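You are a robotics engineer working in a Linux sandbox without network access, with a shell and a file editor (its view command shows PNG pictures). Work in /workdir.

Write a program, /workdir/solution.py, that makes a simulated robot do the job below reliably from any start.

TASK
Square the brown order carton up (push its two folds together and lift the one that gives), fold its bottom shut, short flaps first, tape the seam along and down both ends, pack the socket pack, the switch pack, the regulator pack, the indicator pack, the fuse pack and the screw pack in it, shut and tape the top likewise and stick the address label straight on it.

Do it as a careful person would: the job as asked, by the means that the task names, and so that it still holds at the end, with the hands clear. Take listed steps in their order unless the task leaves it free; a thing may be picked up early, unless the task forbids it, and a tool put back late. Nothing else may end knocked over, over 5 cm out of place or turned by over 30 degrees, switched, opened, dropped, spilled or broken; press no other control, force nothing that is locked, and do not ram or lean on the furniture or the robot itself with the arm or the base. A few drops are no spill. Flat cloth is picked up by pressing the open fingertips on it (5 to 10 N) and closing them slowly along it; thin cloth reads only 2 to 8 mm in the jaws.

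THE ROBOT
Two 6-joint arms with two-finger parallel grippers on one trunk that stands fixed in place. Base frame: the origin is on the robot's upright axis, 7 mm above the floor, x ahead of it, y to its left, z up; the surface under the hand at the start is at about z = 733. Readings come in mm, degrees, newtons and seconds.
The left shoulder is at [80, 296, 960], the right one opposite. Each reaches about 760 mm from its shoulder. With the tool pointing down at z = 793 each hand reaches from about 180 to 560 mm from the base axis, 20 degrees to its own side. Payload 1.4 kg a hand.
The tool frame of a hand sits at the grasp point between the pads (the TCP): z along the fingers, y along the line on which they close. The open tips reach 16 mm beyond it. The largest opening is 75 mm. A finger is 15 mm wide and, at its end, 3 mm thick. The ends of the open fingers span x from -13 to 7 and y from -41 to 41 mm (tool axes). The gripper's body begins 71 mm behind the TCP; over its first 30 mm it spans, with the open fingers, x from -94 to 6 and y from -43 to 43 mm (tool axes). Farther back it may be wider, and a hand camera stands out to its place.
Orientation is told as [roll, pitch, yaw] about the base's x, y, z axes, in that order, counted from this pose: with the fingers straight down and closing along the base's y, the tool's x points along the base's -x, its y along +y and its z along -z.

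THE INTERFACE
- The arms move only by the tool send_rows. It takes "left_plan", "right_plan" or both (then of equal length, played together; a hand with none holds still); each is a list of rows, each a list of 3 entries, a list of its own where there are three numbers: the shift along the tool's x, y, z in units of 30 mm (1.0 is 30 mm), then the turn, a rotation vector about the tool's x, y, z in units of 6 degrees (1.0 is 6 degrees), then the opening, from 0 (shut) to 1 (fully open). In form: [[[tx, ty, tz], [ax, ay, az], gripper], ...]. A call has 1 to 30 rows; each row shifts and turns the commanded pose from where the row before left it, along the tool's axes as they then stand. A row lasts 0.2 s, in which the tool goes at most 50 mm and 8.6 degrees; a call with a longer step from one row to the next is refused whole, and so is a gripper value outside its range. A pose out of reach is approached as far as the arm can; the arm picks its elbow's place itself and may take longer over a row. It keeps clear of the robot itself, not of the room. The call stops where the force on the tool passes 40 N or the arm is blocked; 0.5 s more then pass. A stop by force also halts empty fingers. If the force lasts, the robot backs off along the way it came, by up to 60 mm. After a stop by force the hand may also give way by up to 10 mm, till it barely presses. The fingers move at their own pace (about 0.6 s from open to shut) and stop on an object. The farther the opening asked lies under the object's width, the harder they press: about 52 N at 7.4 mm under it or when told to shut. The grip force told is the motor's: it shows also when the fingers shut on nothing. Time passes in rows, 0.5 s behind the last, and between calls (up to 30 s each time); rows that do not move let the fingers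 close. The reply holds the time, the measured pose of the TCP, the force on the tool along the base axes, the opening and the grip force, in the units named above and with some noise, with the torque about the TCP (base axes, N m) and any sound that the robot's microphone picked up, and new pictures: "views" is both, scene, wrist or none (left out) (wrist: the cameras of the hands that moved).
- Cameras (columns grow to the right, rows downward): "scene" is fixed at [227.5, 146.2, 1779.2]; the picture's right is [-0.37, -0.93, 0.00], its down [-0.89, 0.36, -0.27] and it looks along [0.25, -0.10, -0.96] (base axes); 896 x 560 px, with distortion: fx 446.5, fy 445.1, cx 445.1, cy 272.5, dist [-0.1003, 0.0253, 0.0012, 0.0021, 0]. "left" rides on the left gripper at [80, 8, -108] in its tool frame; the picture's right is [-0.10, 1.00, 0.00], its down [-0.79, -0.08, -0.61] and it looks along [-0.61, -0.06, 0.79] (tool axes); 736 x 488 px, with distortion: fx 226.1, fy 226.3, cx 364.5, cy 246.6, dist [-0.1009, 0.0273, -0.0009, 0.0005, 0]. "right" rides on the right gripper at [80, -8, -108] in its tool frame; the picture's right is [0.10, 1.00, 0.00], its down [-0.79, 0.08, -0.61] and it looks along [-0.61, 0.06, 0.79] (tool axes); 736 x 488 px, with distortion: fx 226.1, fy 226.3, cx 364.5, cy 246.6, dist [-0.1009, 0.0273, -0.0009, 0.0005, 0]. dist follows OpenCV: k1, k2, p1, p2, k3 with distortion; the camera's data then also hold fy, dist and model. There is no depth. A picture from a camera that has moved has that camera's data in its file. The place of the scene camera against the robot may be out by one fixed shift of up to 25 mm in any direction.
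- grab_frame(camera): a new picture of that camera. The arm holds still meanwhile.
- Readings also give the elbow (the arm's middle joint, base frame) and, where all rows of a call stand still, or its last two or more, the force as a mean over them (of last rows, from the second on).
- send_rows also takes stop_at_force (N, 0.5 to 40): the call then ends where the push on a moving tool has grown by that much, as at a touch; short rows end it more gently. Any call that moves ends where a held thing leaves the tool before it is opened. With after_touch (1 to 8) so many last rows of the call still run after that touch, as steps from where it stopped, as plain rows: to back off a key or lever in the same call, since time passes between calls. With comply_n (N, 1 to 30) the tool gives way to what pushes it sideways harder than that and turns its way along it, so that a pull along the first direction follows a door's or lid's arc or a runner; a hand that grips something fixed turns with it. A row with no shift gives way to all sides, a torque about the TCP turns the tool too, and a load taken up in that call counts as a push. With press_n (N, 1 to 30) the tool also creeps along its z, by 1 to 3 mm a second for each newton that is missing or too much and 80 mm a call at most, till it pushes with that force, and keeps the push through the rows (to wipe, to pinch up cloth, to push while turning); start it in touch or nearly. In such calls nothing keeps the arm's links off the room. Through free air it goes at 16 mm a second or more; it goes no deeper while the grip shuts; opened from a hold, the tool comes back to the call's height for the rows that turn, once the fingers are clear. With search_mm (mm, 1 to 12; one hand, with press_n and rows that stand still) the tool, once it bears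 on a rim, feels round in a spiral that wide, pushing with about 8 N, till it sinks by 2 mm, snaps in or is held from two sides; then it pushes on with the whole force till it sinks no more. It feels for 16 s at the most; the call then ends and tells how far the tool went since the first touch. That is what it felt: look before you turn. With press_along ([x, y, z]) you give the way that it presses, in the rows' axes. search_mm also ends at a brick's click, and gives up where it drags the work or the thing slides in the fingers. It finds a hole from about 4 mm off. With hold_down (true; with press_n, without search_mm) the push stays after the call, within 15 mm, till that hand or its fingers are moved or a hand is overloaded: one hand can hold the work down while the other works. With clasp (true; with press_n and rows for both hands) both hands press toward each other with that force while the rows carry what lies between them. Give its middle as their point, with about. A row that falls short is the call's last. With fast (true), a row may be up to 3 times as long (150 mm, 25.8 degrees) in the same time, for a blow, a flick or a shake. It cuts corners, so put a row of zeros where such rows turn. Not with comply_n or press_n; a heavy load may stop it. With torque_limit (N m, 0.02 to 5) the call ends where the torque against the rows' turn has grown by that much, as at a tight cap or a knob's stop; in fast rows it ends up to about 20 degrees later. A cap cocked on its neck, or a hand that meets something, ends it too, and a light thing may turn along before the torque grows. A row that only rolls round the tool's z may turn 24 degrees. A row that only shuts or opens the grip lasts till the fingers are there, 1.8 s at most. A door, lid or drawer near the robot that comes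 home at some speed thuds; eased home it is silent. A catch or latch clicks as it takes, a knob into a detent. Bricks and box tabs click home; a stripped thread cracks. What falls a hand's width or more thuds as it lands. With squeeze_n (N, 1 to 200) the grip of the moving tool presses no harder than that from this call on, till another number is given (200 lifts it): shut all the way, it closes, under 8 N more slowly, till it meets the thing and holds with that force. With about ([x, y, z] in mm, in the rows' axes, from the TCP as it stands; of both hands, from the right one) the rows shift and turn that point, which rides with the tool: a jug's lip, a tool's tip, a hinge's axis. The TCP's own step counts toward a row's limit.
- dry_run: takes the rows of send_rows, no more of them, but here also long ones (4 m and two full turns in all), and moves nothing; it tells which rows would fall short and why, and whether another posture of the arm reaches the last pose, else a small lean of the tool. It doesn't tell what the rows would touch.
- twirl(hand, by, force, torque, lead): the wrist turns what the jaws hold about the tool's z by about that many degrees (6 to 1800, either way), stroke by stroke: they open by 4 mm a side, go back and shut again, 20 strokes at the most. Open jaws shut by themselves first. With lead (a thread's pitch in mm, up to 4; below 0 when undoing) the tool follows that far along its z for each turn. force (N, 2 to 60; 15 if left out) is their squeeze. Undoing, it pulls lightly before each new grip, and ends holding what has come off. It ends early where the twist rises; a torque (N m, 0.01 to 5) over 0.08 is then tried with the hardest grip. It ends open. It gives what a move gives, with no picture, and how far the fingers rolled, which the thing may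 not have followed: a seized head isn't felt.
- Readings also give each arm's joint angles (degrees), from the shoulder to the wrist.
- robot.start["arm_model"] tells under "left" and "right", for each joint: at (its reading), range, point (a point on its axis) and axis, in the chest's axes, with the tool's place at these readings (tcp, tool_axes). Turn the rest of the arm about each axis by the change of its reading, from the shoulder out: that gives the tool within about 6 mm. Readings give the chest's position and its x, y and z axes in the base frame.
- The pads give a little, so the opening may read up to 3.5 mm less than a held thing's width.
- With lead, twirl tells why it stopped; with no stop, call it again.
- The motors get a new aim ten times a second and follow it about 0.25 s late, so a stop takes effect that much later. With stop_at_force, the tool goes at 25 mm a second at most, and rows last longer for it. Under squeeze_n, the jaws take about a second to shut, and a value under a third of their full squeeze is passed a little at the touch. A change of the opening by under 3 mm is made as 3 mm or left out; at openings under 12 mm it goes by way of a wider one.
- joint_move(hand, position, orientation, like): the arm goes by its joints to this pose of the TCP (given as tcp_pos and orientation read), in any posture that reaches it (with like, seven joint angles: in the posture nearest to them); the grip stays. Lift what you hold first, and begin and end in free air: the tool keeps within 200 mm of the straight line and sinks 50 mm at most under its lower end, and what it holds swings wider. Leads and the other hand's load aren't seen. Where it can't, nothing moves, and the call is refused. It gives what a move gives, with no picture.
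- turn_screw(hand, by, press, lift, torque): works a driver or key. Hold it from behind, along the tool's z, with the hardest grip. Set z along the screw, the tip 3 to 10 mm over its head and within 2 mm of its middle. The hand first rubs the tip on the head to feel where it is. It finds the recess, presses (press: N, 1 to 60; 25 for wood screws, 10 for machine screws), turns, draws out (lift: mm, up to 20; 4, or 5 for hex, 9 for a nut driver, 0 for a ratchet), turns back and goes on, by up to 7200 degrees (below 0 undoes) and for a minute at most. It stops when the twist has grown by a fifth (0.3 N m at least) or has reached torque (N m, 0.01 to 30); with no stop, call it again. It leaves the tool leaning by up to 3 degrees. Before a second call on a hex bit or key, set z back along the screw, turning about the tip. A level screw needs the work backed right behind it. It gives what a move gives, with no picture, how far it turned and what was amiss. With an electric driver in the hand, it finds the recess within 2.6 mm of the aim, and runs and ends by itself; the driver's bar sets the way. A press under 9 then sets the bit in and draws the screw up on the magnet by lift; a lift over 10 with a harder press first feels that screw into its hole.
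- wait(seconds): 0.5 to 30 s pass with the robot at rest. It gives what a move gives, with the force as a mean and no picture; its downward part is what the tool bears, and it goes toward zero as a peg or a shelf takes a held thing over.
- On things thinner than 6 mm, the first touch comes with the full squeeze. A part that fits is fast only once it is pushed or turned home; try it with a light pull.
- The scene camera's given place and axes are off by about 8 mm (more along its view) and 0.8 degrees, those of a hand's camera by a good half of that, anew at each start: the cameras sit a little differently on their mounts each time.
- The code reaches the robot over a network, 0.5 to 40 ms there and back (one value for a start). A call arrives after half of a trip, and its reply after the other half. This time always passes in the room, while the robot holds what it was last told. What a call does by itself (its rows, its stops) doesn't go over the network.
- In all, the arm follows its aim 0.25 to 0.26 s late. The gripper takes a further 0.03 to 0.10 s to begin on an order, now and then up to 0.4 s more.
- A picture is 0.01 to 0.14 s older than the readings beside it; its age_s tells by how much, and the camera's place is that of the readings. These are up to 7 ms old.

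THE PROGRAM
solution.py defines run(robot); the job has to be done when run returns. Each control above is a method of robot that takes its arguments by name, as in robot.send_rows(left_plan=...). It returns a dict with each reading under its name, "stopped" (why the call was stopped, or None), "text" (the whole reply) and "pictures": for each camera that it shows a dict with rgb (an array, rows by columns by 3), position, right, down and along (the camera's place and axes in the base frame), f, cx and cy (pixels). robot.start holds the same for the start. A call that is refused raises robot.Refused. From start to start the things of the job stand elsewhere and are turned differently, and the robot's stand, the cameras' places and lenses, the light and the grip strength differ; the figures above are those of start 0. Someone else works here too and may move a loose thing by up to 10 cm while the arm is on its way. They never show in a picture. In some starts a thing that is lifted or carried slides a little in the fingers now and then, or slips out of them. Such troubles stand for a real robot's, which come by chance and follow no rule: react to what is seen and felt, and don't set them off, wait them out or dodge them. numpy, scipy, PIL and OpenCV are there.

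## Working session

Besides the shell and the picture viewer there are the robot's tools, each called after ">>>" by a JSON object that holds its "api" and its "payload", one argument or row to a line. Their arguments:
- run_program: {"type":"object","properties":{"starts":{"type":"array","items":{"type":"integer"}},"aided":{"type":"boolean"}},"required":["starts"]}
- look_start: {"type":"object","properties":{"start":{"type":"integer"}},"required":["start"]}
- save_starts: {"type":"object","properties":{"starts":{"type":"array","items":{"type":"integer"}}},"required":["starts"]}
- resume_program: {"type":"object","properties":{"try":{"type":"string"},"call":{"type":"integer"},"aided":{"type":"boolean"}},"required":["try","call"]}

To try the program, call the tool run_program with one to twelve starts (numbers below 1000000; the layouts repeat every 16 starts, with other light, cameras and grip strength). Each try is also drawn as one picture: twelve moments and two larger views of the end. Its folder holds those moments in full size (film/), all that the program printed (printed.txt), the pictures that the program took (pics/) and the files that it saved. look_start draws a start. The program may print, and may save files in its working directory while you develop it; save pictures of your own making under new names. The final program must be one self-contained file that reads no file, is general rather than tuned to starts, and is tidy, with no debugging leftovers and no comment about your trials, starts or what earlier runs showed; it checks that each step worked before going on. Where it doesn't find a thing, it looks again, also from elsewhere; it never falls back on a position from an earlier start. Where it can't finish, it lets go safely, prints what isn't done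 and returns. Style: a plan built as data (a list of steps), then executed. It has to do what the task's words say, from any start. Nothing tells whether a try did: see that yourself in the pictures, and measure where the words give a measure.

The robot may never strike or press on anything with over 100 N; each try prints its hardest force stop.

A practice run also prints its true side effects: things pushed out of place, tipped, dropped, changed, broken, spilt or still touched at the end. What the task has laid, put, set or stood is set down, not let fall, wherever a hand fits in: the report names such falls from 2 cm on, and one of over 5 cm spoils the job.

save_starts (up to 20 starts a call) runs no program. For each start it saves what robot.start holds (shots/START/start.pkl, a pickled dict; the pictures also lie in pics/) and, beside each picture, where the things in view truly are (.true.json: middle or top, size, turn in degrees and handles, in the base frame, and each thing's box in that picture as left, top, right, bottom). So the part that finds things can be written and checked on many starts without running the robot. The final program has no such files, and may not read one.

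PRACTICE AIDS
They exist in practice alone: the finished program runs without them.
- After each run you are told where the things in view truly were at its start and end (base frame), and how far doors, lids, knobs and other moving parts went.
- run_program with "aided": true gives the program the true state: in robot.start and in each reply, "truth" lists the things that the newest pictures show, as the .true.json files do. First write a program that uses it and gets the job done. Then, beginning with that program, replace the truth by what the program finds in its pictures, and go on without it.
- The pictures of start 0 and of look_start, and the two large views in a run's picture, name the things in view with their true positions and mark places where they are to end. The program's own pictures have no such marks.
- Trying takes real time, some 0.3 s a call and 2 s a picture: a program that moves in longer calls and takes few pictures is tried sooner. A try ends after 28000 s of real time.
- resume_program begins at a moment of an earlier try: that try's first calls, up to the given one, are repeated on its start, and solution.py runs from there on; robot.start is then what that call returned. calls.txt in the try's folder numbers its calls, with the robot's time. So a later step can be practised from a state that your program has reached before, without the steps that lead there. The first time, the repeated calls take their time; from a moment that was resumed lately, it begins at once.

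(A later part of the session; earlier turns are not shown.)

```bash
cd /workdir && cat src/g_carton.py
```

```text
# ---------------------------------------------------------------- squaring the carton up

FLAT_MIDDLE = vec(0, -75, 0)


def is_flat(world):
    return world.stance == LYING and world.carton.x[3] < 25


def flat_path(job):
    """The places through which the flat carton slides to where it is squared up, clear of the board."""
    world = job.world
    origin, axes = world.carton.pose()
    start, end = origin + axes @ FLAT_MIDDLE, job.station + 70 * EY + FLAT_MIDDLE
    foot, facing = world.board.pose()
    path = []
    for t in np.linspace(0, 1, 9):
        yaw = wrap(world.carton.x[2]) * (1 - t)
        x = vec(*(start + t * (end - start) - rot(EZ, yaw) @ FLAT_MIDDLE)[:2], yaw, 2)
        x[:2] -= facing[:2, 0] * max(0, ((world.carton.corners(x) - foot) @ facing[:, 0]).max() + 25) * (0 < t < 1)
        path.append(x)
    return path


def work_zone(job):
    """Shapes that cover all that the carton and the hands sweep over, low on the table."""
    zone = [job.station + block(*bounds) for bounds in ((-140, 140, -205, 200), (-85, 90, 0, 305), (-25, 95, -290, 350))]
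    zone.append(tape_place(job) * (1, 1, 0) + prism(disc(0, 0, 150), 0, 1))
    return zone + [job.world.carton.corners(x) for x in (flat_path(job) if is_flat(job.world) else [None])]


def slide_flat(job):
    """Slides the flat carton to the station under two fingertips."""
    world, carton = job.world, job.world.carton
    for _ in range(5):
        job.find(carton)
        path = flat_path(job)
        if norm((path[0] - path[-1])[:2]) < 15 and abs(path[0][2]) < 6:
            return
        if any(in_the_way(job, thing) for thing in (world.gun, *world.packs)):
            park_gun(job)
            gather_packs(job, True)
            continue
        path = [x for x in path if abs(x[2] - path[0][2]) < 80]
        spots = sorted((vec(0, 35, 9), vec(0, -185, 9)), key=lambda spot: -spot[1] * cs(path[len(path) // 2][2])[0])

        def stroke(hand, skew, pitch, turn):
            spot = spots[HANDS.index(hand)] + SIDE[hand] * skew * EX
            points = [origin + axes @ spot for origin, axes in map(world.pose, path)]
            ways = [Way(point, aim(bearing(point - shoulder(hand)) - SIDE[hand] * turn, pitch), PAD, 0,
                        1.4 * unit(point - last) - 4 * EZ) for last, point in zip(points[:1] + points, points)]
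            first, last = (way.but(force=NOTHING) for way in (ways[0], ways[-1]))
            return [first.but(45 * EZ), first, *ways, last, last.but(45 * EZ)]

        strokes = job.easiest_pair(stroke, (0, 40, -40, 80, -80), [*itertools.product((62, 52, 44, 38), (15, 0))], enough=12)
        job.travel(**{hand: ways[0] for hand, ways in strokes.items()})
        job.move(12, **strokes)
        carton.x = path[-1]
    raise Trouble("the flat carton does not slide")


def square_up(job):
    """Pushes the two folds together, lifts the right one, and bends the creases past square."""
    carton = job.world.carton
    if is_flat(job.world):
        slide_flat(job)
    pose = carton.pose()
    back = vec(0, 13, 15)

    def left(u, z, push=0):
        return Way(vec(0, u, z), rot(EX, -36) @ tool(vec(.1, 0, -1), -EX), TIP, 0,
                   -push * EY - (z < 3) * (1 + .1 * push) * EZ).on(*pose)

    def right(u, z, push=0, against=115, lean=20, out=.1):
        return Way(vec(0, u, z), rot(EX, lean) @ tool(vec(out, 0, -1), -EX), back, 20,
                   push * unit(vec(0, against - u, 4 - z))).on(*pose)

    def span():
        return norm(job.left.point() - job.right.point())

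    if is_flat(job.world):
        job.travel(left=left(127, 60), right=right(-274, 60))
        job.move(15, left=left(123, 2), right=right(-271, 7))
        job.move(5, left=left(119, 2, 5), right=right(-262, 7, 5))
        job.move(8, right=right(-250, 70, 5))
        flat = span()
        for push in range(9, 28, 3):
            job.move(5, left=left(118, 2, push), right=right(-250, 70, push))
            print('   push', push, round(flat, 1), round(span(), 1), angles())  #DEV
            if span() < 335:
                raise Trouble("a finger slid off the carton's fold")
            if span() < flat - 5:
                break
        else:
            raise Trouble("the carton does not open")
        carton.x[3] = 25
    elif carton.x[3] < 65:
        c, s = cs(carton.x[3])
        job.travel(left=left(135, 60), right=right(-130 - 150 * c, 150 * s + 50, lean=25))
        job.move(10, left=left(121, 2), right=right(-120 - 150 * c, 150 * s + 2, lean=25))
    shift = 0
    if carton.x[3] < 65:
        for opening, shift, z in ((35, 5, 2), (55, 5, 2), (65, -5, 14), (80, -35, 14), (95, -65, 14)):
            c, s = cs(opening)
            if opening > carton.x[3]:
                job.move(8, left=left(115 + shift - (z - 2) * c / s, z, 2 / s),
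                         right=right(shift - 110 - 150 * c, 150 * s + 2, 2 / s, shift + 110, 2.5 + opening / 2, .2))
        job.move(right=job.right.goal.but(force=-4 * EZ), left=job.left.goal.but(force=NOTHING))
        job.move(15, left=[left(shift + 141, 18), left(shift + 176, 94), left(shift + 256, 144)])
    else:
        c, s = cs(carton.x[3])
        top = right(-103 - 150 * c, 150 * s + 7, lean=50, out=.2)
        job.travel(right=top.but(40 * EZ))
        job.move(10, right=[top, top.but(force=-4 * EZ)])
    for opening, push in ((105, 4), (115, 3), (125, 3), (137, 3), (125, 1.5), (110, 1), (95, 0)):
        c, s = cs(opening)
        job.move(8, right=right(shift - 110 - 150 * c, 150 * s + 6, lean=50, out=.2).but(force=-push * EZ))
        if opening > 135:
            job.wait(6)
    job.move(right=job.right.goal.but(50 * EZ))
    job.world.stand(LYING, carton.x[:3] + .7 * shift * pose[1][:, 1])
    job.find(carton)
    if abs(carton.x[3] - 90) > 12:
        raise Trouble("the carton does not stand square")


# ---------------------------------------------------------------- turning and shifting the carton

# For each stance: where the fingertips clasp an end wall, how far the carton reaches from the robot,
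# and the height of the point that will be its middle after the turn.
CLASPS = {LYING: (vec(12, 0, 108), 128.5, WIDE), UPTURNED: (vec(0, 0, 128), WIDE, 100), TIPPED: (vec(22, 0, 108), 85, WIDE)}


def roll_over(job, stance):
    """Clasps the end walls with four fingertips and gives the carton a quarter turn away from the robot.
    The fingers stay nearly level all the way: steeper ones slide on the card."""
    world, carton = job.world, job.world.carton
    if world.stance > stance:
        return
    spot, far, middle = CLASPS[stance]
    start, end = carton.x[:3].copy(), job.station + (spot[2] - middle - spot[0]) * EX

    def clasp(turn, up=0, push=0, gap=0):
        (c, s), way = cs(turn), rot(EY, 29 + turn) @ EX
        point, slant = vec(spot[0], 0, spot[2] * c + (far - spot[0]) * s + up), min(.45, -.23 / way[2])
        return {hand: Way(point + side * (LONG + gap) * EY,
                          rot(EZ, side * gap / 6) @ tool(way * slant - side * math.sqrt(1 - slant ** 2) * EY, way),
                          TIP - 4 * EX, 56, -side * push * EY).on(*world.pose(start + (end - start) * turn / 90))
                for hand, side in SIDE.items()}

    def follow(speed, *clasps):
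        job.move(speed, 4, **{hand: [ways[hand] for ways in clasps] for hand in HANDS})

    job.travel(**clasp(0, gap=28))
    follow(8, clasp(0, gap=-2), clasp(0, push=7))
    print('   span', round(norm(job.left.point() - job.right.point())), angles())  #DEV
    if abs(norm(job.left.point() - job.right.point()) - 2 * LONG) > 15:
        raise Trouble("the hands missed the carton's end walls")
    follow(10, *(clasp(turn, 18, 7) for turn in range(0, 91, 15)))
    print('   turned', *[a.point() - a.goal.point for a in job.arm.values()], walls())  #DEV
    world.stand(stance + 1, job.station)
    follow(5, clasp(90, push=7), clasp(90))
    follow(10, clasp(90, gap=20), clasp(90, 15, gap=35))
    job.find(carton)


def tape_place(job):
    return vec(job.station[0], .4 * job.station[1] - 15, 57)


def packing_place(job):
    return vec(job.station[0] - 15, 75, 0)


def place_carton(job, goal, near=12, straight=5):
    """Slides and turns the standing carton, pinched between a fingertip of each hand."""
    world, carton = job.world, job.world.carton
    grip, lag = 4 + .7 * len(set(world.packs) - set(world.things)), NOTHING
    for slips in range(6):
        start, end = carton.x[:3].copy(), goal.copy()
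        if norm((goal - start)[:2]) < near + 2 * slips and abs(goal[2] - start[2]) < straight:
            return
        if (start[2] - 30) * (goal[2] - 30) < 0 and abs(start[2] - 30) > 5:
            end = vec(*max(start, goal, key=lambda x: x[2])[:2], 30)
        end += lag * (lag * (end - start) > 0)
        out, half, spots = ((EY, LONG, (-25 * EX, NOTHING, 25 * EX)) if start[2] + end[2] < 60
                            else (EX, WIDE, (45 * EY, 20 * EY, 70 * EY)))

        def pinch(hand, spot, pitch, slant, twist):
            def way(t, off, push=0):
                origin, axes = world.pose(start + (end - start) * t)
                normal = SIDE[hand] * axes @ out
                point = origin + axes @ spot + (half + 3 + off) * normal + (rim(world) - 18) * EZ
                turn = np.clip(wrap(bearing(point - shoulder(hand)) - bearing(-normal)), -slant, slant)
                return Way(point, aim(bearing(-normal) + turn, pitch, twist), TIP, 0, -push * normal)

            return [way(0, 30), way(0, 0), *(way(t, 0, grip) for t in np.linspace(0, 1, 5)), way(1, 0), way(1, 30)]

        options = [*itertools.product((13,), (20, 32, 44, 56), (0, 90, -90)),
                   *itertools.product((28, 20, 40), (25, 38, 50), (0,))]
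        ways = job.easiest_pair(pinch, spots, options, carton, enough=9)
        job.travel(**{hand: ways[hand][0] for hand in HANDS})
        job.move(8, 4, **ways)
        carton.x[:3] = end
        job.find(carton)
        lag = np.clip(end - carton.x[:3], -10, 10)
    raise Trouble("the carton does not go to its place")


def bring_carton(job, place):
    place_carton(job, place(job))


# ---------------------------------------------------------------- folding the flaps

def rim(world):
    return UPRIGHT_RIM if world.stance == UPRIGHT else UPTURNED_RIM


def fold_flaps(job, short):
    """Bends two facing flaps in together, so that their pushes cancel, and holds them until the creases have set."""
    carton = job.world.carton
    first, out, half, height = (4, EY, LONG, rim(job.world)) if short else (6, EX, WIDE, rim(job.world) + BOARD)
    last, most = (149, 7) if short else (88, 14)

    def way(hand, fold, push=0, off=0):
        (c, s), outward = cs(fold), SIDE[hand] * out
        normal, (level, down) = outward * c + EZ * s, cs(30 + .27 * fold)
        R = (tool(.15 * EX - outward * level - EZ * down, outward) if short
             else aim({"left": -85, "right": 65}[hand] - carton.x[2], 13))
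        point = outward * (half - BOARD / 2) + height * EZ + 58 * (EZ * c - outward * s) + (5 + off) * normal
        return Way(point, R, TIP, 0, -push * normal).on(*carton.pose())

    def reached(hand):
        origin, axes = carton.pose()
        tip = (job.arm[hand].point() - origin) @ axes
        return bearing((tip[2] - height, half - BOARD / 2 - SIDE[hand] * tip @ out)) + 5

    def bend(hands, fold):
        push = np.full(len(hands), 3.0 if short else 5.0)
        job.move(10, **{hand: way(hand, fold) for hand in hands})
        fold = min(last, fold + 10)
        for _ in range(30):
            job.move(6, **{hand: way(hand, fold, force) for hand, force in zip(hands, push)})
            lag = fold - vec(*map(reached, hands))
            trace('fold', fold, *push, *lag, *[v for h in hands for t in [(job.arm[h].point() - carton.pose()[0]) @ carton.pose()[1]] for v in (math.hypot(t[2] - height, half - SIDE[h] * t @ out), t @ cross(EZ, out))])  #DEV
            if abs(lag).max() > 35:
                raise Trouble("a finger slid off its flap")
            lag += (lag.mean() - lag) * max(0, cs(fold)[0]) ** 2
            if fold > last - 10 * short and ((lag < 7) & (fold == last) | (push == most)).all():
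                break
            push = np.clip(push + .15 * lag, 1, most)
            fold = min(last, fold + 12 * (lag.mean() < (7 if push.max() < 9 else 4) or fold > 125))
        if min(map(reached, hands)) < last - (27 if short else 12):
            raise Trouble("a flap does not give")
        if not short:
            job.move(5, **{hand: way(hand, 90, 12) for hand in hands})
        print('   held', push, vec(*map(reached, hands)), angles())  #DEV

    place_carton(job, job.station if short else tape_place(job), 20, 6)
    start = dict(zip(HANDS, np.clip(folds(job, first), 0, last) if job.world.loose else carton.x[first:]))
    job.travel(**{hand: way(hand, start[hand], off=28) for hand in HANDS})
    job.world.loose = first, first + 1
    if abs(start["left"] - start["right"]) < 25:
        bend(HANDS, min(start.values()))
    else:
        for hand in sorted(HANDS, key=start.get, reverse=True):
            bend([hand], start[hand])
    job.wait(30)
    job.move(10, **{hand: [way(hand, last - 25, 1), *(way(hand, fold) for fold in range(last - 45, 35, -20)),
                           way(hand, 40, off=30)] for hand in HANDS})
    carton.x[first:first + 2] = 90 if short else 55
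    if folds(job, first).min() < (68 if short else 35):
        raise Trouble("a flap sprang back")
    settle(job)


def folds(job, first):
    """Looks how far a pair of flaps is folded."""
    job.world.loose = first, first + 1
    job.find(job.world.carton)
    return job.world.carton.x[first:first + 2].copy()


def settle(job):
    """From now on the flaps count as standing where they were last seen."""
    job.world.loose = ()
    job.world.carton.x[4:] = np.minimum(job.world.carton.x[4:], 90)


# ---------------------------------------------------------------- taping

ROLLER = vec(233, -33, 30)


def tape_seam(job):
    """Holds the long flaps shut with the left hand and rolls tape up one end, along the seam and down the other."""
    world, carton, gun = job.world, job.world.carton, job.world.gun
    top = rim(world) + 2 * BOARD

    def roller(along, up, lean, push=NOTHING, across=0):
        c, s = cs(lean)
        seat, axes = gun.seat(), np.array([(0, -s, -c), (0, -c, s), (-1, 0, 0)]).T
        return Way(vec(across, along, top + up), axes @ seat.R, (ROLLER - seat.p) @ seat.R, 0, push).on(*carton.pose())

    def roll(stops, push):
        """Gives the number of times that tape was heard to come off the roll."""
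        origin, axes = carton.pose()
        across = 0
        for along, up, lean in stops:
            off = (job.right.point() - origin) @ axes - (0, along, top + up)
            across = np.clip(across - .5 * off[0], -10, 10)
            give = abs(unit(push)) * np.clip(off, -9, 9)
            stuck = norm(off - give) > 19
            job.move(5, 2, right=roller(along + give[1], up + give[2], lean, push / (1 + stuck), across))
            trace('roll', along, up, *((job.right.point() - origin) @ axes - (0, along, top + up)))  #DEV
            if abs((job.right.point() - origin) @ axes - (0, along, top + up)).max() > 30:
                raise Trouble("the roller left the seam")
        heard, job.heard = job.heard, ""
        return heard.count("rip")

    def astride(up, grip, push):
        return Way(vec(0, 20, top + 2 + up), aim(-90, 37), PAD, grip, -push * EZ).on(*carton.pose())

    def aside(along, azimuth, pitch, twist):
        way = Way(vec(60, along, top + 2), aim(azimuth - carton.x[2], pitch, twist), TIP, 0).on(*carton.pose())
        return [way.but(25 * EZ), way, way.but(force=-12 * EZ)]

    place_carton(job, tape_place(job), 24, 8)
    park_gun(job)
    take_gun(job, TAPING[0])
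    before = carton.x.copy()
    gauge_seat(job, gun, job.approach(carton, left=job.gaze("left", carton.pose()[0] + top * EZ), right=roller(-165, 0, 8)))
    if abs(carton.x - before).max() < 5:
        carton.x = before
    job.travel(left=astride(85, 75, 0))
    job.move(8, left=[astride(35, 75, 0), astride(22, 60, 4), astride(10, 52, 8), astride(0, 49, 14)])
    print('   shut', job.left.point() - job.left.goal.point, angles())  #DEV
    if abs(job.left.point()[2] - job.left.goal.point[2]) > 10:
        raise Trouble("the long flaps do not shut")

    job.heard, wall = "", LONG + 13
    job.move(10, right=roller(-140, -52, 10))
    job.move(5, 2, right=roller(-wall, -52, 10, EY))
    rips = EX * roll([(-wall, up, 12.5 + up / 20) for up in range(-52, -9, 7)], 4.5 * EY)
    job.move(5, 2, right=[roller(-wall, -10, 12), roller(-129, 8, 12), roller(-118, 19, 12), roller(-102, 18, 12),
                          roller(-102, 13, 12, -EZ)])
    rips += EY * roll([(along, 13, 17 + along / 20) for along in range(-102, -20, 6)], -5 * EZ)
    job.move(10, left=[astride(0, 49, 0), astride(25, 0, 0).but(20 * carton.pose()[1][:, 1])])
    hold = job.easiest("left", aside, [(20, -80, 35, -90), (50, -90, 35, -90), (70, -95, 35, -90)])
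    job.move(12, left=hold)
    rips += EY * roll([(along, 13, 22 + .27 * along) for along in range(-21, 106, 6)], -5 * EZ)
    job.move(5, 2, right=[roller(107, 13, 50), roller(122, 19, 53), roller(139, 8, 56), roller(138, -17, 56),
                          roller(wall, -17, 56, -EY)])
    rips += EZ * roll([(wall, up, 56) for up in range(-18, -55, -6)], -4.5 * EY)
    job.move(5, 2, right=[roller(wall, -54, 48, -2 * EY), roller(wall + 1, -54, 40, -2 * EY), roller(wall + 5, -54, 34),
                          roller(150, -45, 40), roller(150, 45, 40)])
    job.taped, cut = job.taped + rips, "snap" in job.heard
    print('   tape %d %d %d' % tuple(rips), cut)  #DEV
    job.move(12, left=[hold[1], hold[0].but(30 * EZ)])
    carton.x[6:] = 90
    job.go_home("left")
    put(job, gun, gun.source)
    if folds(job, 6).min() < 75 or not cut:
        raise Trouble("the tape does not hold the flaps")
    if min(job.taped - (2, 11, 2)) < 0:
        raise Trouble("the tape has not stuck all the way")
    job.taped = NOTHING
    settle(job)
```

```bash
cd /workdir && cat src/h_plan.py; cat my/mk.py; cat my/dev.py
```

```text
# ---------------------------------------------------------------- the label

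LABEL_SPOT = vec(28, 0, UPRIGHT_RIM + 2 * BOARD)


def label_place(job):
    """The first place to the left at which the carton leaves the tape gun's own place free."""
    gun, carton = job.world.gun, job.world.carton
    gap = gaps([gun.corners(job.gun_home)])
    places = [vec(job.station[0], y, 0, *carton.x[3:]) for y in range(0, 161, 20)]
    return max(places, key=lambda x: min(45, gap(carton.corners(x)).min()))[:3]


def label_pose(views, origin, axes):
    """Where the label's middle lies in a plane and how it is turned there, if it is there."""
    spots = np.stack(np.meshgrid(np.arange(-60, 61), np.arange(-85, 86), 0), -1)[:, :, 0]
    chart = np.mean([(lookup(view.rgb, view.project(origin + spots @ axes.T)) / view.grey).min(-1) for view in views], 0)
    dark, light = np.percentile(chart, (40, 92))
    white = cv2.morphologyEx(np.uint8(chart > .45 * dark + .55 * light), cv2.MORPH_CLOSE, np.ones((9, 9)))
    patches = cv2.findContours(white, cv2.RETR_EXTERNAL, cv2.CHAIN_APPROX_SIMPLE)[0]
    for middle, size, turn in map(cv2.minAreaRect, patches):
        if min(size) > 30: print('   label at', vec(*middle) + spots[0, 0, :2], '%.1f' % wrap(turn, 90), vec(*size), '%.1f %.1f' % (dark, light))  #DEV
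        if light > 1.3 * dark and 60 < min(size) < 92 and 85 < max(size) < 140:
            return spots[0, 0] + vec(*middle, wrap(turn, 90))
    return None


def peel_label(job):
    feeder = job.world.feeder

    def peel(pitch):
        return [Way(vec(along - 57, 0, 75.5 + up), aim(0, pitch, 90), TIP, grip).on(*feeder.pose())
                for along, up, grip in ((-45, 45, 75), (-25, 0, 10 + pitch), (17, 0, 10 + pitch), (17, 5, 0), (15, 15, 0),
                                        (10, 25, 0), (0, 35, 0), (-15, 50, 0), (-25, 70, 0), (-25, 150, 0))]

    options = [(20,), (28,), (36,), (44,)]
    job.approach(feeder, right=job.easiest("right", peel, options)[0])
    ways = job.easiest("right", peel, options)
    job.move(8, right=ways[:3])
    job.jaws("right", 0)
    job.move(5, right=ways[3:])
    job.right.load, job.right.cargo = (.02, TIP), vec((0, 0, 45, 40), (0, 0, 85, 40))


def dab(job, along, push):
    """Ways that bring a left fingertip down on the label, so far from its middle."""
    way = Way(LABEL_SPOT + (0, along, 1), aim(-50, 50), PAD, 0).on(*job.world.carton.pose())
    return [way.but(15 * EZ), way, way.but(force=-push * EZ), way, way.but(15 * EZ)]


def lay_label(job):
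    """Peels the label off, sees how it hangs in the jaws, lays it straight on the carton and pins it there."""
    carton, seat = job.world.carton, NOTHING

    def held(back, up, grip=0):
        axes = rot(EZ, -seat[2])
        point = LABEL_SPOT - axes @ vec(seat[0], 38 + back, -up)
        return Way(point, axes @ aim(90, 30, 90), TIP, grip).on(*carton.pose())

    if not job.right.load[0]:
        peel_label(job)
    job.approach(carton, left=Way(LABEL_SPOT + (0, 170, 210), aim(-33, 45, 45), CAMERA, 0).on(*carton.pose()),
                 right=held(0, 130))
    job.move(8, right=held(0, 85))
    slope = carton.pose()[1] @ rot(EX, -33)
    seat = label_pose(job.views("left"), job.right.point(TIP) + 40 * slope[:, 1], slope)
    if seat is None:
        job.right.unload()
        raise Trouble("the label is not in the jaws")
    job.move(8, right=[held(0, 85), held(0, 8)])
    job.right.cargo = job.right.cargo[:0]
    job.travel(left=dab(job, 32, 0)[0].but(25 * EZ))
    job.move(6, left=dab(job, 32, 5) + dab(job, 7, 8)[:3])
    job.jaws("right", 11)
    job.right.unload()
    job.move(4, right=held(60, 8, 11))
    job.move(right=held(90, 50, 11))
    job.move(8, left=dab(job, 7, 0)[3:])


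def rub_label(job):
    carton = job.world.carton
    ways = [way for along in (-12, -30, -47, 12, 30, 47) for way in dab(job, along, 5)]
    job.travel(left=ways[0])
    job.move(8, left=ways + [ways[-1].but(35 * EZ)])
    views = job.behold(carton)
    job.find(carton, views)
    origin, axes = carton.pose()
    pose = label_pose(views, origin + axes @ LABEL_SPOT, axes)
    if pose is None or abs(pose[2]) > 6:
        raise Trouble("the label does not lie straight on the carton")


# ---------------------------------------------------------------- the plan

def station(job):
    return job.station


def closing(end):
    return [(f"set the carton for the {end} flaps", bring_carton, station),
            (f"fold the short {end} flaps", fold_flaps, True),
            (f"turn the carton for the {end} seam", bring_carton, tape_place),
            (f"fold the long {end} flaps", fold_flaps, False),
            (f"tape the {end} seam", tape_seam)]


def make_plan():
    return [("survey the table", survey),
            ("move the tape gun aside", park_gun),
            ("move the packs aside", gather_packs, True),
            ("slide the flat carton to the middle", slide_flat),
            ("bring the packs within reach", gather_packs, False),
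            ("square the carton up", square_up),
            ("stand the carton bottom up", roll_over, LYING),
            *closing("bottom"),
            ("set the carton straight", bring_carton, station),
            ("tip the carton on its side", roll_over, UPTURNED),
            ("stand the carton on its bottom", roll_over, TIPPED),
            *((f"pack the {name}", stow, name) for name in PACKS),
            *closing("top"),
            ("set the carton for the label", bring_carton, label_place),
            ("put the tape gun back", return_gun),
            ("lay the address label on", lay_label),
            ("press the label down", rub_label),
            ("take the hands away", Job.go_home, *HANDS)]


def retreat(job, arm):
    """A pose a little above the hand's present one and, where it can be, back along its fingers."""
    if arm.goal.p[2] > job.world.level + 320:
        return arm.goal
    back = NOTHING if arm.load[0] else 35 * arm.goal.R[:, 2]
    ways = [arm.goal.but(shift) for shift in (25 * EZ - back, 35 * EZ, 35 * EZ + 20 * EX, NOTHING)]
    return max(ways, key=lambda way: min(2, arm.slack(way)))


def let_go(job):
    """After some trouble: eases off, backs away, sets down what is held and looks at everything anew."""
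    world = job.world
    held = {thing.holder.hand: thing for thing in world.things if thing.holder}
    for hand, thing in list(held.items()):
        if job.arm[hand].width < thing.grasp.grip - 8:
            part_with(held.pop(hand))
    for arm in job.arm.values():
        arm.rest()
    job.move(**{hand: arm.goal.but(grip=arm.width + 15 if hand not in held and arm.width > arm.grip + 5 else None)
                for hand, arm in job.arm.items()})
    job.move(15, **{hand: retreat(job, arm) for hand, arm in job.arm.items()})
    job.anchor()
    for thing in held.values():
        put(job, thing, thing.source)
    views = job.behold(world.carton) + job.overview()
    for thing in world.things:
        world.find(thing, views)


def attempt(job, title, *actions):
    try:
        for action in actions:
            action(job)
    except Trouble as trouble:
        print(f"{title}: {trouble}")
        return False
    return True


def carry_out(job, step):
    title, action, *arguments = step

    def act(job):
        action(job, *arguments)

    return attempt(job, title, act) or any(attempt(job, title, let_go, act) for _ in range(TRIES - 1))


TRIES = 6


def run(robot):
    job, plan = Job(robot), make_plan()
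    for i, step in enumerate(plan):
        if not carry_out(job, step):
            attempt(job, "let go", let_go)
            print("Not done:", "; ".join(title for title, *_ in plan[i:]))
            return
"""mk.py [last=N] [tries=N] [from=run_start:step,...] [extra=file] [mock=layouts] | final"""
import sys,pickle,base64,glob,subprocess
A=dict(a.split('=') if '=' in a else (a,1) for a in sys.argv[1:])
s=''.join(open(f).read() for f in sorted(glob.glob('/workdir/src/*.py')))
if 'final' in A:
    s=''.join(l for l in s.splitlines(True) if not l.rstrip().endswith('#DEV')); compile(s,'s','exec'); open('/workdir/solution.py','w').write(s); sys.exit()
s+=open('/workdir/my/dev.py').read()+'LAST=%s\n'%A.get('last',99)
if 'tries' in A: s+='TRIES=%s\n'%A['tries']
if 'first' in A: s+='FIRST=%s\n'%A['first']
if 'extra' in A: s+=open('/workdir/my/'+A['extra']).read()
for k in A['from'].split(',') if 'from' in A else []:
    r,i=k.split(':'); st=[x for x in pickle.load(open(f'/workdir/runs/{r}/log.pkl','rb'))['states'] if x['next']==int(i)][0]
    s+='STATES.append(%r)\n'%base64.b64encode(pickle.dumps(st)); print('resume',r,'call',st['n'])
compile(s,'s','exec'); open('/workdir/solution.py','w').write(s)
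if 'mock' in A: subprocess.run('OMP_NUM_THREADS=1 timeout 500 python3 /workdir/my/mock.py '+A['mock'].replace(',',' '),shell=True)

# ======== dev wrapper
import builtins, pickle, base64, io, time, resource, types
np.set_printoptions(precision=0,suppress=True,linewidth=200,formatter={'float':lambda v:'%.0f'%v})
VERBOSE=False
_out=open('out.txt','w'); _tr=open('trace.txt','w')
def print(*a): builtins.print(SPY.n,*a,file=_out,flush=True); builtins.print(SPY.n,*a,file=_tr,flush=True)
def trace(tag,*a): builtins.print(SPY.n,'    ',tag,*['%.1f'%v for v in a],angles(),file=_tr,flush=True)
def peek(job,*hands): job.shoot(*hands)
def snap(job): job.call('send_rows',left_plan=[[[0,0,0],[0,0,0],job.left.grip/75]],views='scene'); SPY.log.append(dict(n=SPY.n,truth=now()))
class Spy:
    def __init__(s,robot): s.robot=robot; s.n=0; s.start=s.last=robot.start; s.Refused=robot.Refused; s.T={t['name']:t for t in robot.start.get('truth') or []}; s.log=[]; s.job=None; s.pic=0
    def __getattr__(s,name):
        def call(**kw):
            r=getattr(s.robot,name)(**kw); s.n+=1; s.last=r
            extra=[l[:150] for l in r['text'].split('\n') if l and not l.startswith(('time','left_','right_','chest','truth','pictures','stops so far')) and 'joints allow' not in l and len(l)<400 and '.png' not in l]
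            if extra and all(l.startswith('heard: rip') for l in extra): trace(str(extra))
            elif extra and not r.get('pictures'): print('  >>',extra)
            for t in r.get('truth') or []: s.T[t['name']]=t
            return r
        return call
def now(): return {t['name']:t for t in SPY.last.get('truth') or []}
def angles():
    return ' '.join(''.join(w[0] for w in n.split()[3:5])+'%d'%round(t['now']) for n,t in sorted(now().items(),key=lambda k:k[0][::-1]) if 'now' in t and abs(t['now'])>1.5 and 'back wall' not in n and 'right wall' not in n)
def walls():
    T=now(); g=lambda n:vec(*T.get('brown order carton '+n,{}).get('centre',(0,0,0)))
    d=g('left top flap')-g('left wall'); return '%s %s turn %d'%(g('left wall'),g('right wall'),bearing((d[0],-d[2])))
def tpose(T,thing):
    t=T.get({'carton':'brown order carton','tape gun':'red tape gun','label feeder':'address label'}.get(thing.name,thing.name))
    if t is None: return None
    c,y=vec(*t['centre']),t['yaw']
    if thing.name=='carton': return vec(*(c+heading(y+90)*(0,76.75,28.5,-76.75)[thing.world.stance])[:2],y+90)
    if thing.name=='tape gun': return vec(*(c-rot(EZ,y)@vec(93,18.5,0))[:2],y)
    return vec(*c[:2],y+90*(thing.name=='label feeder'))
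def togauge(p,g): return vec(*(rot(EZ,g[2])[:2,:2]@(p[:2]-(450,100))+(450,100)+g[:2]),p[2]+g[2])
def gauge(W,T):
    th=[t for t in W.packs+[W.carton,W.feeder] if tpose(T,t) is not None]; A=np.array([tpose(T,t) for t in th]); B=np.array([t.x[:2] for t in th])
    g=solve(lambda g:(np.array([togauge(a,g)[:2] for a in A])-B).ravel(),vec(*np.median(B-A[:,:2],0),0),vec(30,30,2),3,6)[0]
    return vec(*g,W.level-T['socket pack']['foot_top_z'][0])
def terr(thing,T):
    p=tpose(T,thing); g=getattr(thing.world,'gauge',None)
    if p is None or g is None: return ''
    if thing.holder:
        o,A=thing.pose(); t=T[{'tape gun':'red tape gun'}.get(thing.name,thing.name)]; c=vec(*togauge(vec(*t['centre']),g)[:2],t['centre'][2]+g[3])
        return 'held err %s'%((o+A@(vec(93,18.5,29) if thing.name=='tape gun' else thing.weight[1])-c)@A)
    e=thing.x[:3]-togauge(p,g); e[2]=wrap(e[2],180); return 'err %s'%e
def note(world,thing,before,fit):
    e=terr(thing,now()); d=(thing.x-before)[:3]
    line=('   see',thing.name.split()[0],thing.x,'d',d,'%.2f'%fit,e,angles() if thing.name=='carton' else '')
    big=fit<.35 and not thing.holder or abs(d).max()>12 or (e and max(abs(int(v)) for v in e[e.index('[')+1:-1].split())>5)
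    print(*line) if big else builtins.print(SPY.n,*line,file=_tr,flush=True)
class _P(pickle.Pickler):
    def persistent_id(s,o):
        if isinstance(o,Spy): return 'SPY'
        if isinstance(o,(type,types.FunctionType)) and o is not partial and globals().get(o.__name__) is o: return o.__name__
class _U(pickle.Unpickler):
    def persistent_load(s,k): return globals()[k]
def dumps(o): f=io.BytesIO(); _P(f).dump(o); return f.getvalue()
def loads(b): return _U(io.BytesIO(b)).load()
def _pictures(job,hands,old=Rig.pictures):
    P=old(job,hands); heard,job.heard=job.heard,''
    SPY.log.append(dict(n=SPY.n,job=dumps(job),truth=now(),pictures={h:{k:v for k,v in p.items() if k!='rgb'} for h,p in P.items()})); job.heard=heard
    return P
Rig.pictures=_pictures
STATES=[]; LAST=99; FIRST=None
def before(job,i): pass
def after(job): pass
def run(robot):
    global SPY
    SPY=Spy(robot); plan=make_plan(); first=0; t0=time.time(); saved=[]
    if STATES:
        st=min((pickle.loads(base64.b64decode(s)) for s in STATES),key=lambda s:abs(s['time']-robot.start['time'])+sum(abs(s['tcp'][h]-robot.start[h+'_tcp_pos']).max() for h in HANDS))
        job,first,SPY.n=loads(st['job']),st['next'] if FIRST is None else FIRST,st['n']
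        print('resumed',round(st['time']-robot.start['time'],1),[st['tcp'][h]-robot.start[h+'_tcp_pos'] for h in HANDS])
        for a in job.arm.values(): a.read(robot.start)
        J=Job(SPY)
        for o,n in [(job,J),(job.world,J.world)]+[(a,b) for a in job.world.packs+job.world.things for b in J.world.things if a.name==b.name]:
            for k,v in vars(n).items(): vars(o).setdefault(k,v)
    else: job=Job(SPY)
    SPY.job=job
    try:
        for i,step in list(enumerate(plan))[first:LAST+1]:
            SPY.step=i; print('==',i,step[0],'t%d real %d'%(SPY.last['time'],time.time()-t0)); before(job,i)
            if not carry_out(job,step): print('FAILED'); return
            if i==0 and SPY.T:
                W=job.world; W.gauge=gauge(W,SPY.T); print('  gauge',W.gauge,'corner',W.corner,'station',job.station,*[terr(t,SPY.T)[4:] for t in W.things])
            job.heard=''; saved.append(dict(job=dumps(job),next=i+1,n=SPY.n,time=SPY.last['time'],tcp={h:a.told[0] for h,a in job.arm.items()}))
        after(job)
    except SystemExit: pass
    finally:
        print('== end t%d real %d'%(SPY.last['time'],time.time()-t0)); pickle.dump(dict(states=saved,shots=SPY.log),open('log.pkl','wb'))
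```

>>> {"api": "run_program", "payload": {
  "starts": [22,26,29,30,34,41,42,43,45,46,47,48],
  "aided": true
}}

```text
start 22: the program ran to its end; ended at 1468 s after 663 calls; force stops 0; side effects: indicator pack was let fall 4 cm into its place; picture: runs/083_start22/film.png
truly, at the start (base frame, mm): brown order carton middle [427.0, 55.0, 744.0], turned -86.0 degrees; socket pack middle [499.0, 358.0, 765.0], turned -110.0 degrees; brown order carton inside top [380.0, 51.0, 821.0], turned -86.0 degrees; switch pack middle [389.0, 435.0, 765.0], turned -139.0 degrees; regulator pack middle [399.0, 272.0, 764.0], turned 33.0 degrees; indicator pack middle [494.0, 244.0, 757.0], turned -35.0 degrees; fuse pack middle [601.0, 265.0, 759.0], turned 12.0 degrees; screw pack middle [277.0, 410.0, 758.0], turned -1.0 degrees; address label middle [443.0, -443.0, 818.0], turned -88.0 degrees; brown order carton back bottom flap middle [346.0, -101.0, 753.0], turned to 0.0 degrees (shut 90.0, open 0.0); brown order carton front bottom flap middle [336.0, 48.0, 744.0], turned to 0.0 degrees (shut 90.0, open 0.0); brown order carton left bottom flap middle [338.0, 84.0, 751.0], turned to 0.0 degrees (shut 90.0, open 0.0); brown order carton back wall middle [437.0, -95.0, 753.0], turned to 178.0 degrees (shut 90.0, open 0.0); brown order carton left wall middle [425.0, 90.0, 751.0], turned to 2.0 degrees (shut 90.0, open 0.0); brown order carton left top flap middle [512.0, 96.0, 751.0], turned to 0.0 degrees (shut 90.0, open 0.0); brown order carton back top flap middle [529.0, -89.0, 753.0], turned to 0.0 degrees (shut 90.0, open 0.0)
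truly, at the end (base frame, mm): brown order carton middle [489.0, 1.0, 798.0], turned -93.0 degrees; address label middle [439.0, 6.0, 853.0], turned -3.0 degrees; label feeder middle [469.0, -442.0, 780.0], turned -88.0 degrees; red tape gun middle [414.0, -270.0, 772.0], turned 3.0 degrees; brown order carton left top flap middle [417.0, 78.0, 846.0], turned to 91.5 degrees (shut 90.0, open 0.0); brown order carton left wall middle [418.0, 116.0, 798.0], turned to 89.1 degrees (shut 90.0, open 0.0); brown order carton right top flap middle [407.0, -69.0, 847.0], turned to 89.9 degrees (shut 90.0, open 0.0); brown order carton right wall middle [405.0, -108.0, 798.0], turned to 89.1 degrees (shut 90.0, open 0.0); brown order carton back top flap middle [373.0, 5.0, 851.0], turned to 90.2 degrees (shut 90.0, open 0.0); brown order carton front top flap middle [450.0, 3.0, 850.0], turned to 90.2 degrees (shut 90.0, open 0.0); brown order carton back wall middle [335.0, 8.0, 798.0], turned to 90.9 degrees (shut 90.0, open 0.0)
truly, parts that move: brown order carton back bottom flap turns from 90 (shut) to 0 (open) degrees: 0 at the start, 0 to 90.4 on the way, 90 at the end; brown order carton front bottom flap turns from 90 (shut) to 0 (open) degrees: 0 at the start, 0 to 90.4 on the way, 90 at the end; brown order carton left bottom flap turns from 90 (shut) to 0 (open) degrees: 0 at the start, 0 to 152.5 on the way, 89.7 at the end; brown order carton back wall turns from 90 (shut) to 0 (open) degrees: 178 at the start, 45 to 178 on the way, 90.9 at the end; brown order carton left wall turns from 90 (shut) to 0 (open) degrees: 2 at the start, 2 to 135 on the way, 89.1 at the end; brown order carton left top flap turns from 90 (shut) to 0 (open) degrees: 0 at the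 start, -1.4 to 151.2 on the way, 91.5 at the end; brown order carton back top flap turns from 90 (shut) to 0 (open) degrees: 0 at the start, 0 to 90.4 on the way, 90.2 at the end; brown order carton front top flap turns from 90 (shut) to 0 (open) degrees: 0 at the start, 0 to 90.4 on the way, 90.2 at the end

start 26: the program ran to its end; ended at 1539 s after 669 calls; force stops 0; side effects: none; picture: runs/083_start26/film.png
truly, at the start (base frame, mm): brown order carton middle [489.0, 69.0, 736.0], turned -88.0 degrees; socket pack middle [602.0, 272.0, 756.0], turned 158.0 degrees; brown order carton inside top [442.0, 67.0, 813.0], turned -88.0 degrees; switch pack middle [410.0, 289.0, 756.0], turned -162.0 degrees; regulator pack middle [705.0, 265.0, 755.0], turned -99.0 degrees; indicator pack middle [496.0, 355.0, 748.0], turned 168.0 degrees; fuse pack middle [696.0, 123.0, 750.0], turned -18.0 degrees; screw pack middle [704.0, 338.0, 749.0], turned 59.0 degrees; address label middle [525.0, -463.0, 810.0], turned -125.0 degrees; brown order carton back bottom flap middle [404.0, -84.0, 745.0], turned to 0.0 degrees (shut 90.0, open 0.0); brown order carton front bottom flap middle [397.0, 65.0, 736.0], turned to 0.0 degrees (shut 90.0, open 0.0); brown order carton back wall middle [495.0, -81.0, 745.0], turned to 178.0 degrees (shut 90.0, open 0.0); brown order carton left bottom flap middle [400.0, 101.0, 743.0], turned to 0.0 degrees (shut 90.0, open 0.0); brown order carton left wall middle [487.0, 104.0, 743.0], turned to 2.0 degrees (shut 90.0, open 0.0); brown order carton back top flap middle [586.0, -77.0, 745.0], turned to 0.0 degrees (shut 90.0, open 0.0); brown order carton front top flap middle [580.0, 73.0, 736.0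], turned to 0.0 degrees (shut 90.0, open 0.0)
truly, at the end (base frame, mm): brown order carton middle [484.0, -3.0, 789.0], turned -94.0 degrees; address label middle [434.0, 0.0, 844.0], turned -4.0 degrees; label feeder middle [547.0, -478.0, 772.0], turned -125.0 degrees; brown order carton left top flap middle [415.0, 73.0, 838.0], turned to 90.9 degrees (shut 90.0, open 0.0); brown order carton left wall middle [416.0, 111.0, 789.0], turned to 87.4 degrees (shut 90.0, open 0.0); brown order carton right top flap middle [401.0, -74.0, 837.0], turned to 92.3 degrees (shut 90.0, open 0.0); brown order carton right wall middle [399.0, -112.0, 789.0], turned to 87.4 degrees (shut 90.0, open 0.0); red tape gun middle [600.0, -276.0, 763.0], turned 3.0 degrees; brown order carton back top flap middle [369.0, -1.0, 842.0], turned to 90.2 degrees (shut 90.0, open 0.0); brown order carton front top flap middle [446.0, 0.0, 842.0], turned to 90.3 degrees (shut 90.0, open 0.0)
truly, parts that move: brown order carton back bottom flap turns from 90 (shut) to 0 (open) degrees: 0 at the start, 0 to 90.4 on the way, 90 at the end; brown order carton front bottom flap turns from 90 (shut) to 0 (open) degrees: 0 at the start, 0 to 90.3 on the way, 90 at the end; brown order carton back wall turns from 90 (shut) to 0 (open) degrees: 178 at the start, 45 to 178 on the way, 92.6 at the end; brown order carton left bottom flap turns from 90 (shut) to 0 (open) degrees: 0 at the start, 0 to 150 on the way, 89.7 at the end; brown order carton left wall turns from 90 (shut) to 0 (open) degrees: 2 at the start, 2 to 135 on the way, 87.4 at the end; brown order carton back top flap turns from 90 (shut) to 0 (open) degrees: 0 at the start, 0 to 90.4 on the way, 90.2 at the end; brown order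 carton front top flap turns from 90 (shut) to 0 (open) degrees: 0 at the start, 0 to 90.3 on the way, 90.3 at the end; brown order carton left top flap turns from 90 (shut) to 0 (open) degrees: 0 at the start, -1.5 to 150.1 on the way, 90.9 at the end

start 29: the program ran to its end; ended at 1472 s after 656 calls; force stops 0; side effects: none; picture: runs/083_start29/film.png
truly, at the start (base frame, mm): brown order carton middle [488.0, 120.0, 746.0], turned -68.0 degrees; socket pack middle [436.0, 344.0, 766.0], turned -138.0 degrees; brown order carton inside top [445.0, 102.0, 823.0], turned -68.0 degrees; switch pack middle [364.0, 438.0, 766.0], turned -46.0 degrees; regulator pack middle [443.0, 534.0, 765.0], turned 169.0 degrees; indicator pack middle [466.0, 441.0, 758.0], turned -59.0 degrees; fuse pack middle [709.0, 97.0, 760.0], turned 106.0 degrees; screw pack middle [559.0, 454.0, 759.0], turned 176.0 degrees; address label middle [536.0, -347.0, 819.0], turned -81.0 degrees; brown order carton front bottom flap middle [404.0, 86.0, 746.0], turned to 0.0 degrees (shut 90.0, open 0.0); brown order carton left bottom flap middle [394.0, 120.0, 752.0], turned to 0.0 degrees (shut 90.0, open 0.0); brown order carton back bottom flap middle [459.0, -53.0, 755.0], turned to 0.0 degrees (shut 90.0, open 0.0); brown order carton left wall middle [475.0, 152.0, 752.0], turned to 2.0 degrees (shut 90.0, open 0.0); brown order carton back wall middle [544.0, -20.0, 755.0], turned to 178.0 degrees (shut 90.0, open 0.0); brown order carton left top flap middle [557.0, 185.0, 752.0], turned to 0.0 degrees (shut 90.0, open 0.0); brown order carton front top flap middle [573.0, 154.0, 746.0], turned to 0.0 degrees (shut 90.0, open 0.0)
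truly, at the end (base frame, mm): brown order carton middle [507.0, 14.0, 799.0], turned -93.0 degrees; address label middle [458.0, 17.0, 854.0], turned -2.0 degrees; label feeder middle [561.0, -343.0, 782.0], turned -81.0 degrees; brown order carton left top flap middle [434.0, 91.0, 848.0], turned to 89.9 degrees (shut 90.0, open 0.0); brown order carton left wall middle [435.0, 129.0, 799.0], turned to 89.6 degrees (shut 90.0, open 0.0); brown order carton right top flap middle [427.0, -56.0, 848.0], turned to 89.9 degrees (shut 90.0, open 0.0); brown order carton right wall middle [425.0, -94.0, 799.0], turned to 89.6 degrees (shut 90.0, open 0.0); red tape gun middle [556.0, -180.0, 773.0], turned 3.0 degrees; brown order carton back top flap middle [392.0, 19.0, 852.0], turned to 90.2 degrees (shut 90.0, open 0.0); brown order carton front top flap middle [469.0, 16.0, 852.0], turned to 90.2 degrees (shut 90.0, open 0.0); brown order carton back wall middle [354.0, 20.0, 799.0], turned to 90.4 degrees (shut 90.0, open 0.0)
truly, parts that move: brown order carton front bottom flap turns from 90 (shut) to 0 (open) degrees: 0 at the start, 0 to 90.3 on the way, 90 at the end; brown order carton left bottom flap turns from 90 (shut) to 0 (open) degrees: 0 at the start, 0 to 148.9 on the way, 89.7 at the end; brown order carton back bottom flap turns from 90 (shut) to 0 (open) degrees: 0 at the start, 0 to 90.4 on the way, 90 at the end; brown order carton left wall turns from 90 (shut) to 0 (open) degrees: 2 at the start, 2 to 135 on the way, 89.6 at the end; brown order carton back wall turns from 90 (shut) to 0 (open) degrees: 178 at the start, 45 to 178 on the way, 90.4 at the end; brown order carton left top flap turns from 90 (shut) to 0 (open) degrees: 0 at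 the start, -0.8 to 135.7 on the way, 89.9 at the end; brown order carton front top flap turns from 90 (shut) to 0 (open) degrees: 0 at the start, 0 to 90.3 on the way, 90.2 at the end; brown order carton right bottom flap turns from 90 (shut) to 0 (open) degrees: -0 at the start, -0 to 154 on the way, 89.7 at the end

start 30: the program ran to its end; ended at 1589 s after 708 calls; force stops 0; side effects: none; picture: runs/083_start30/film.png
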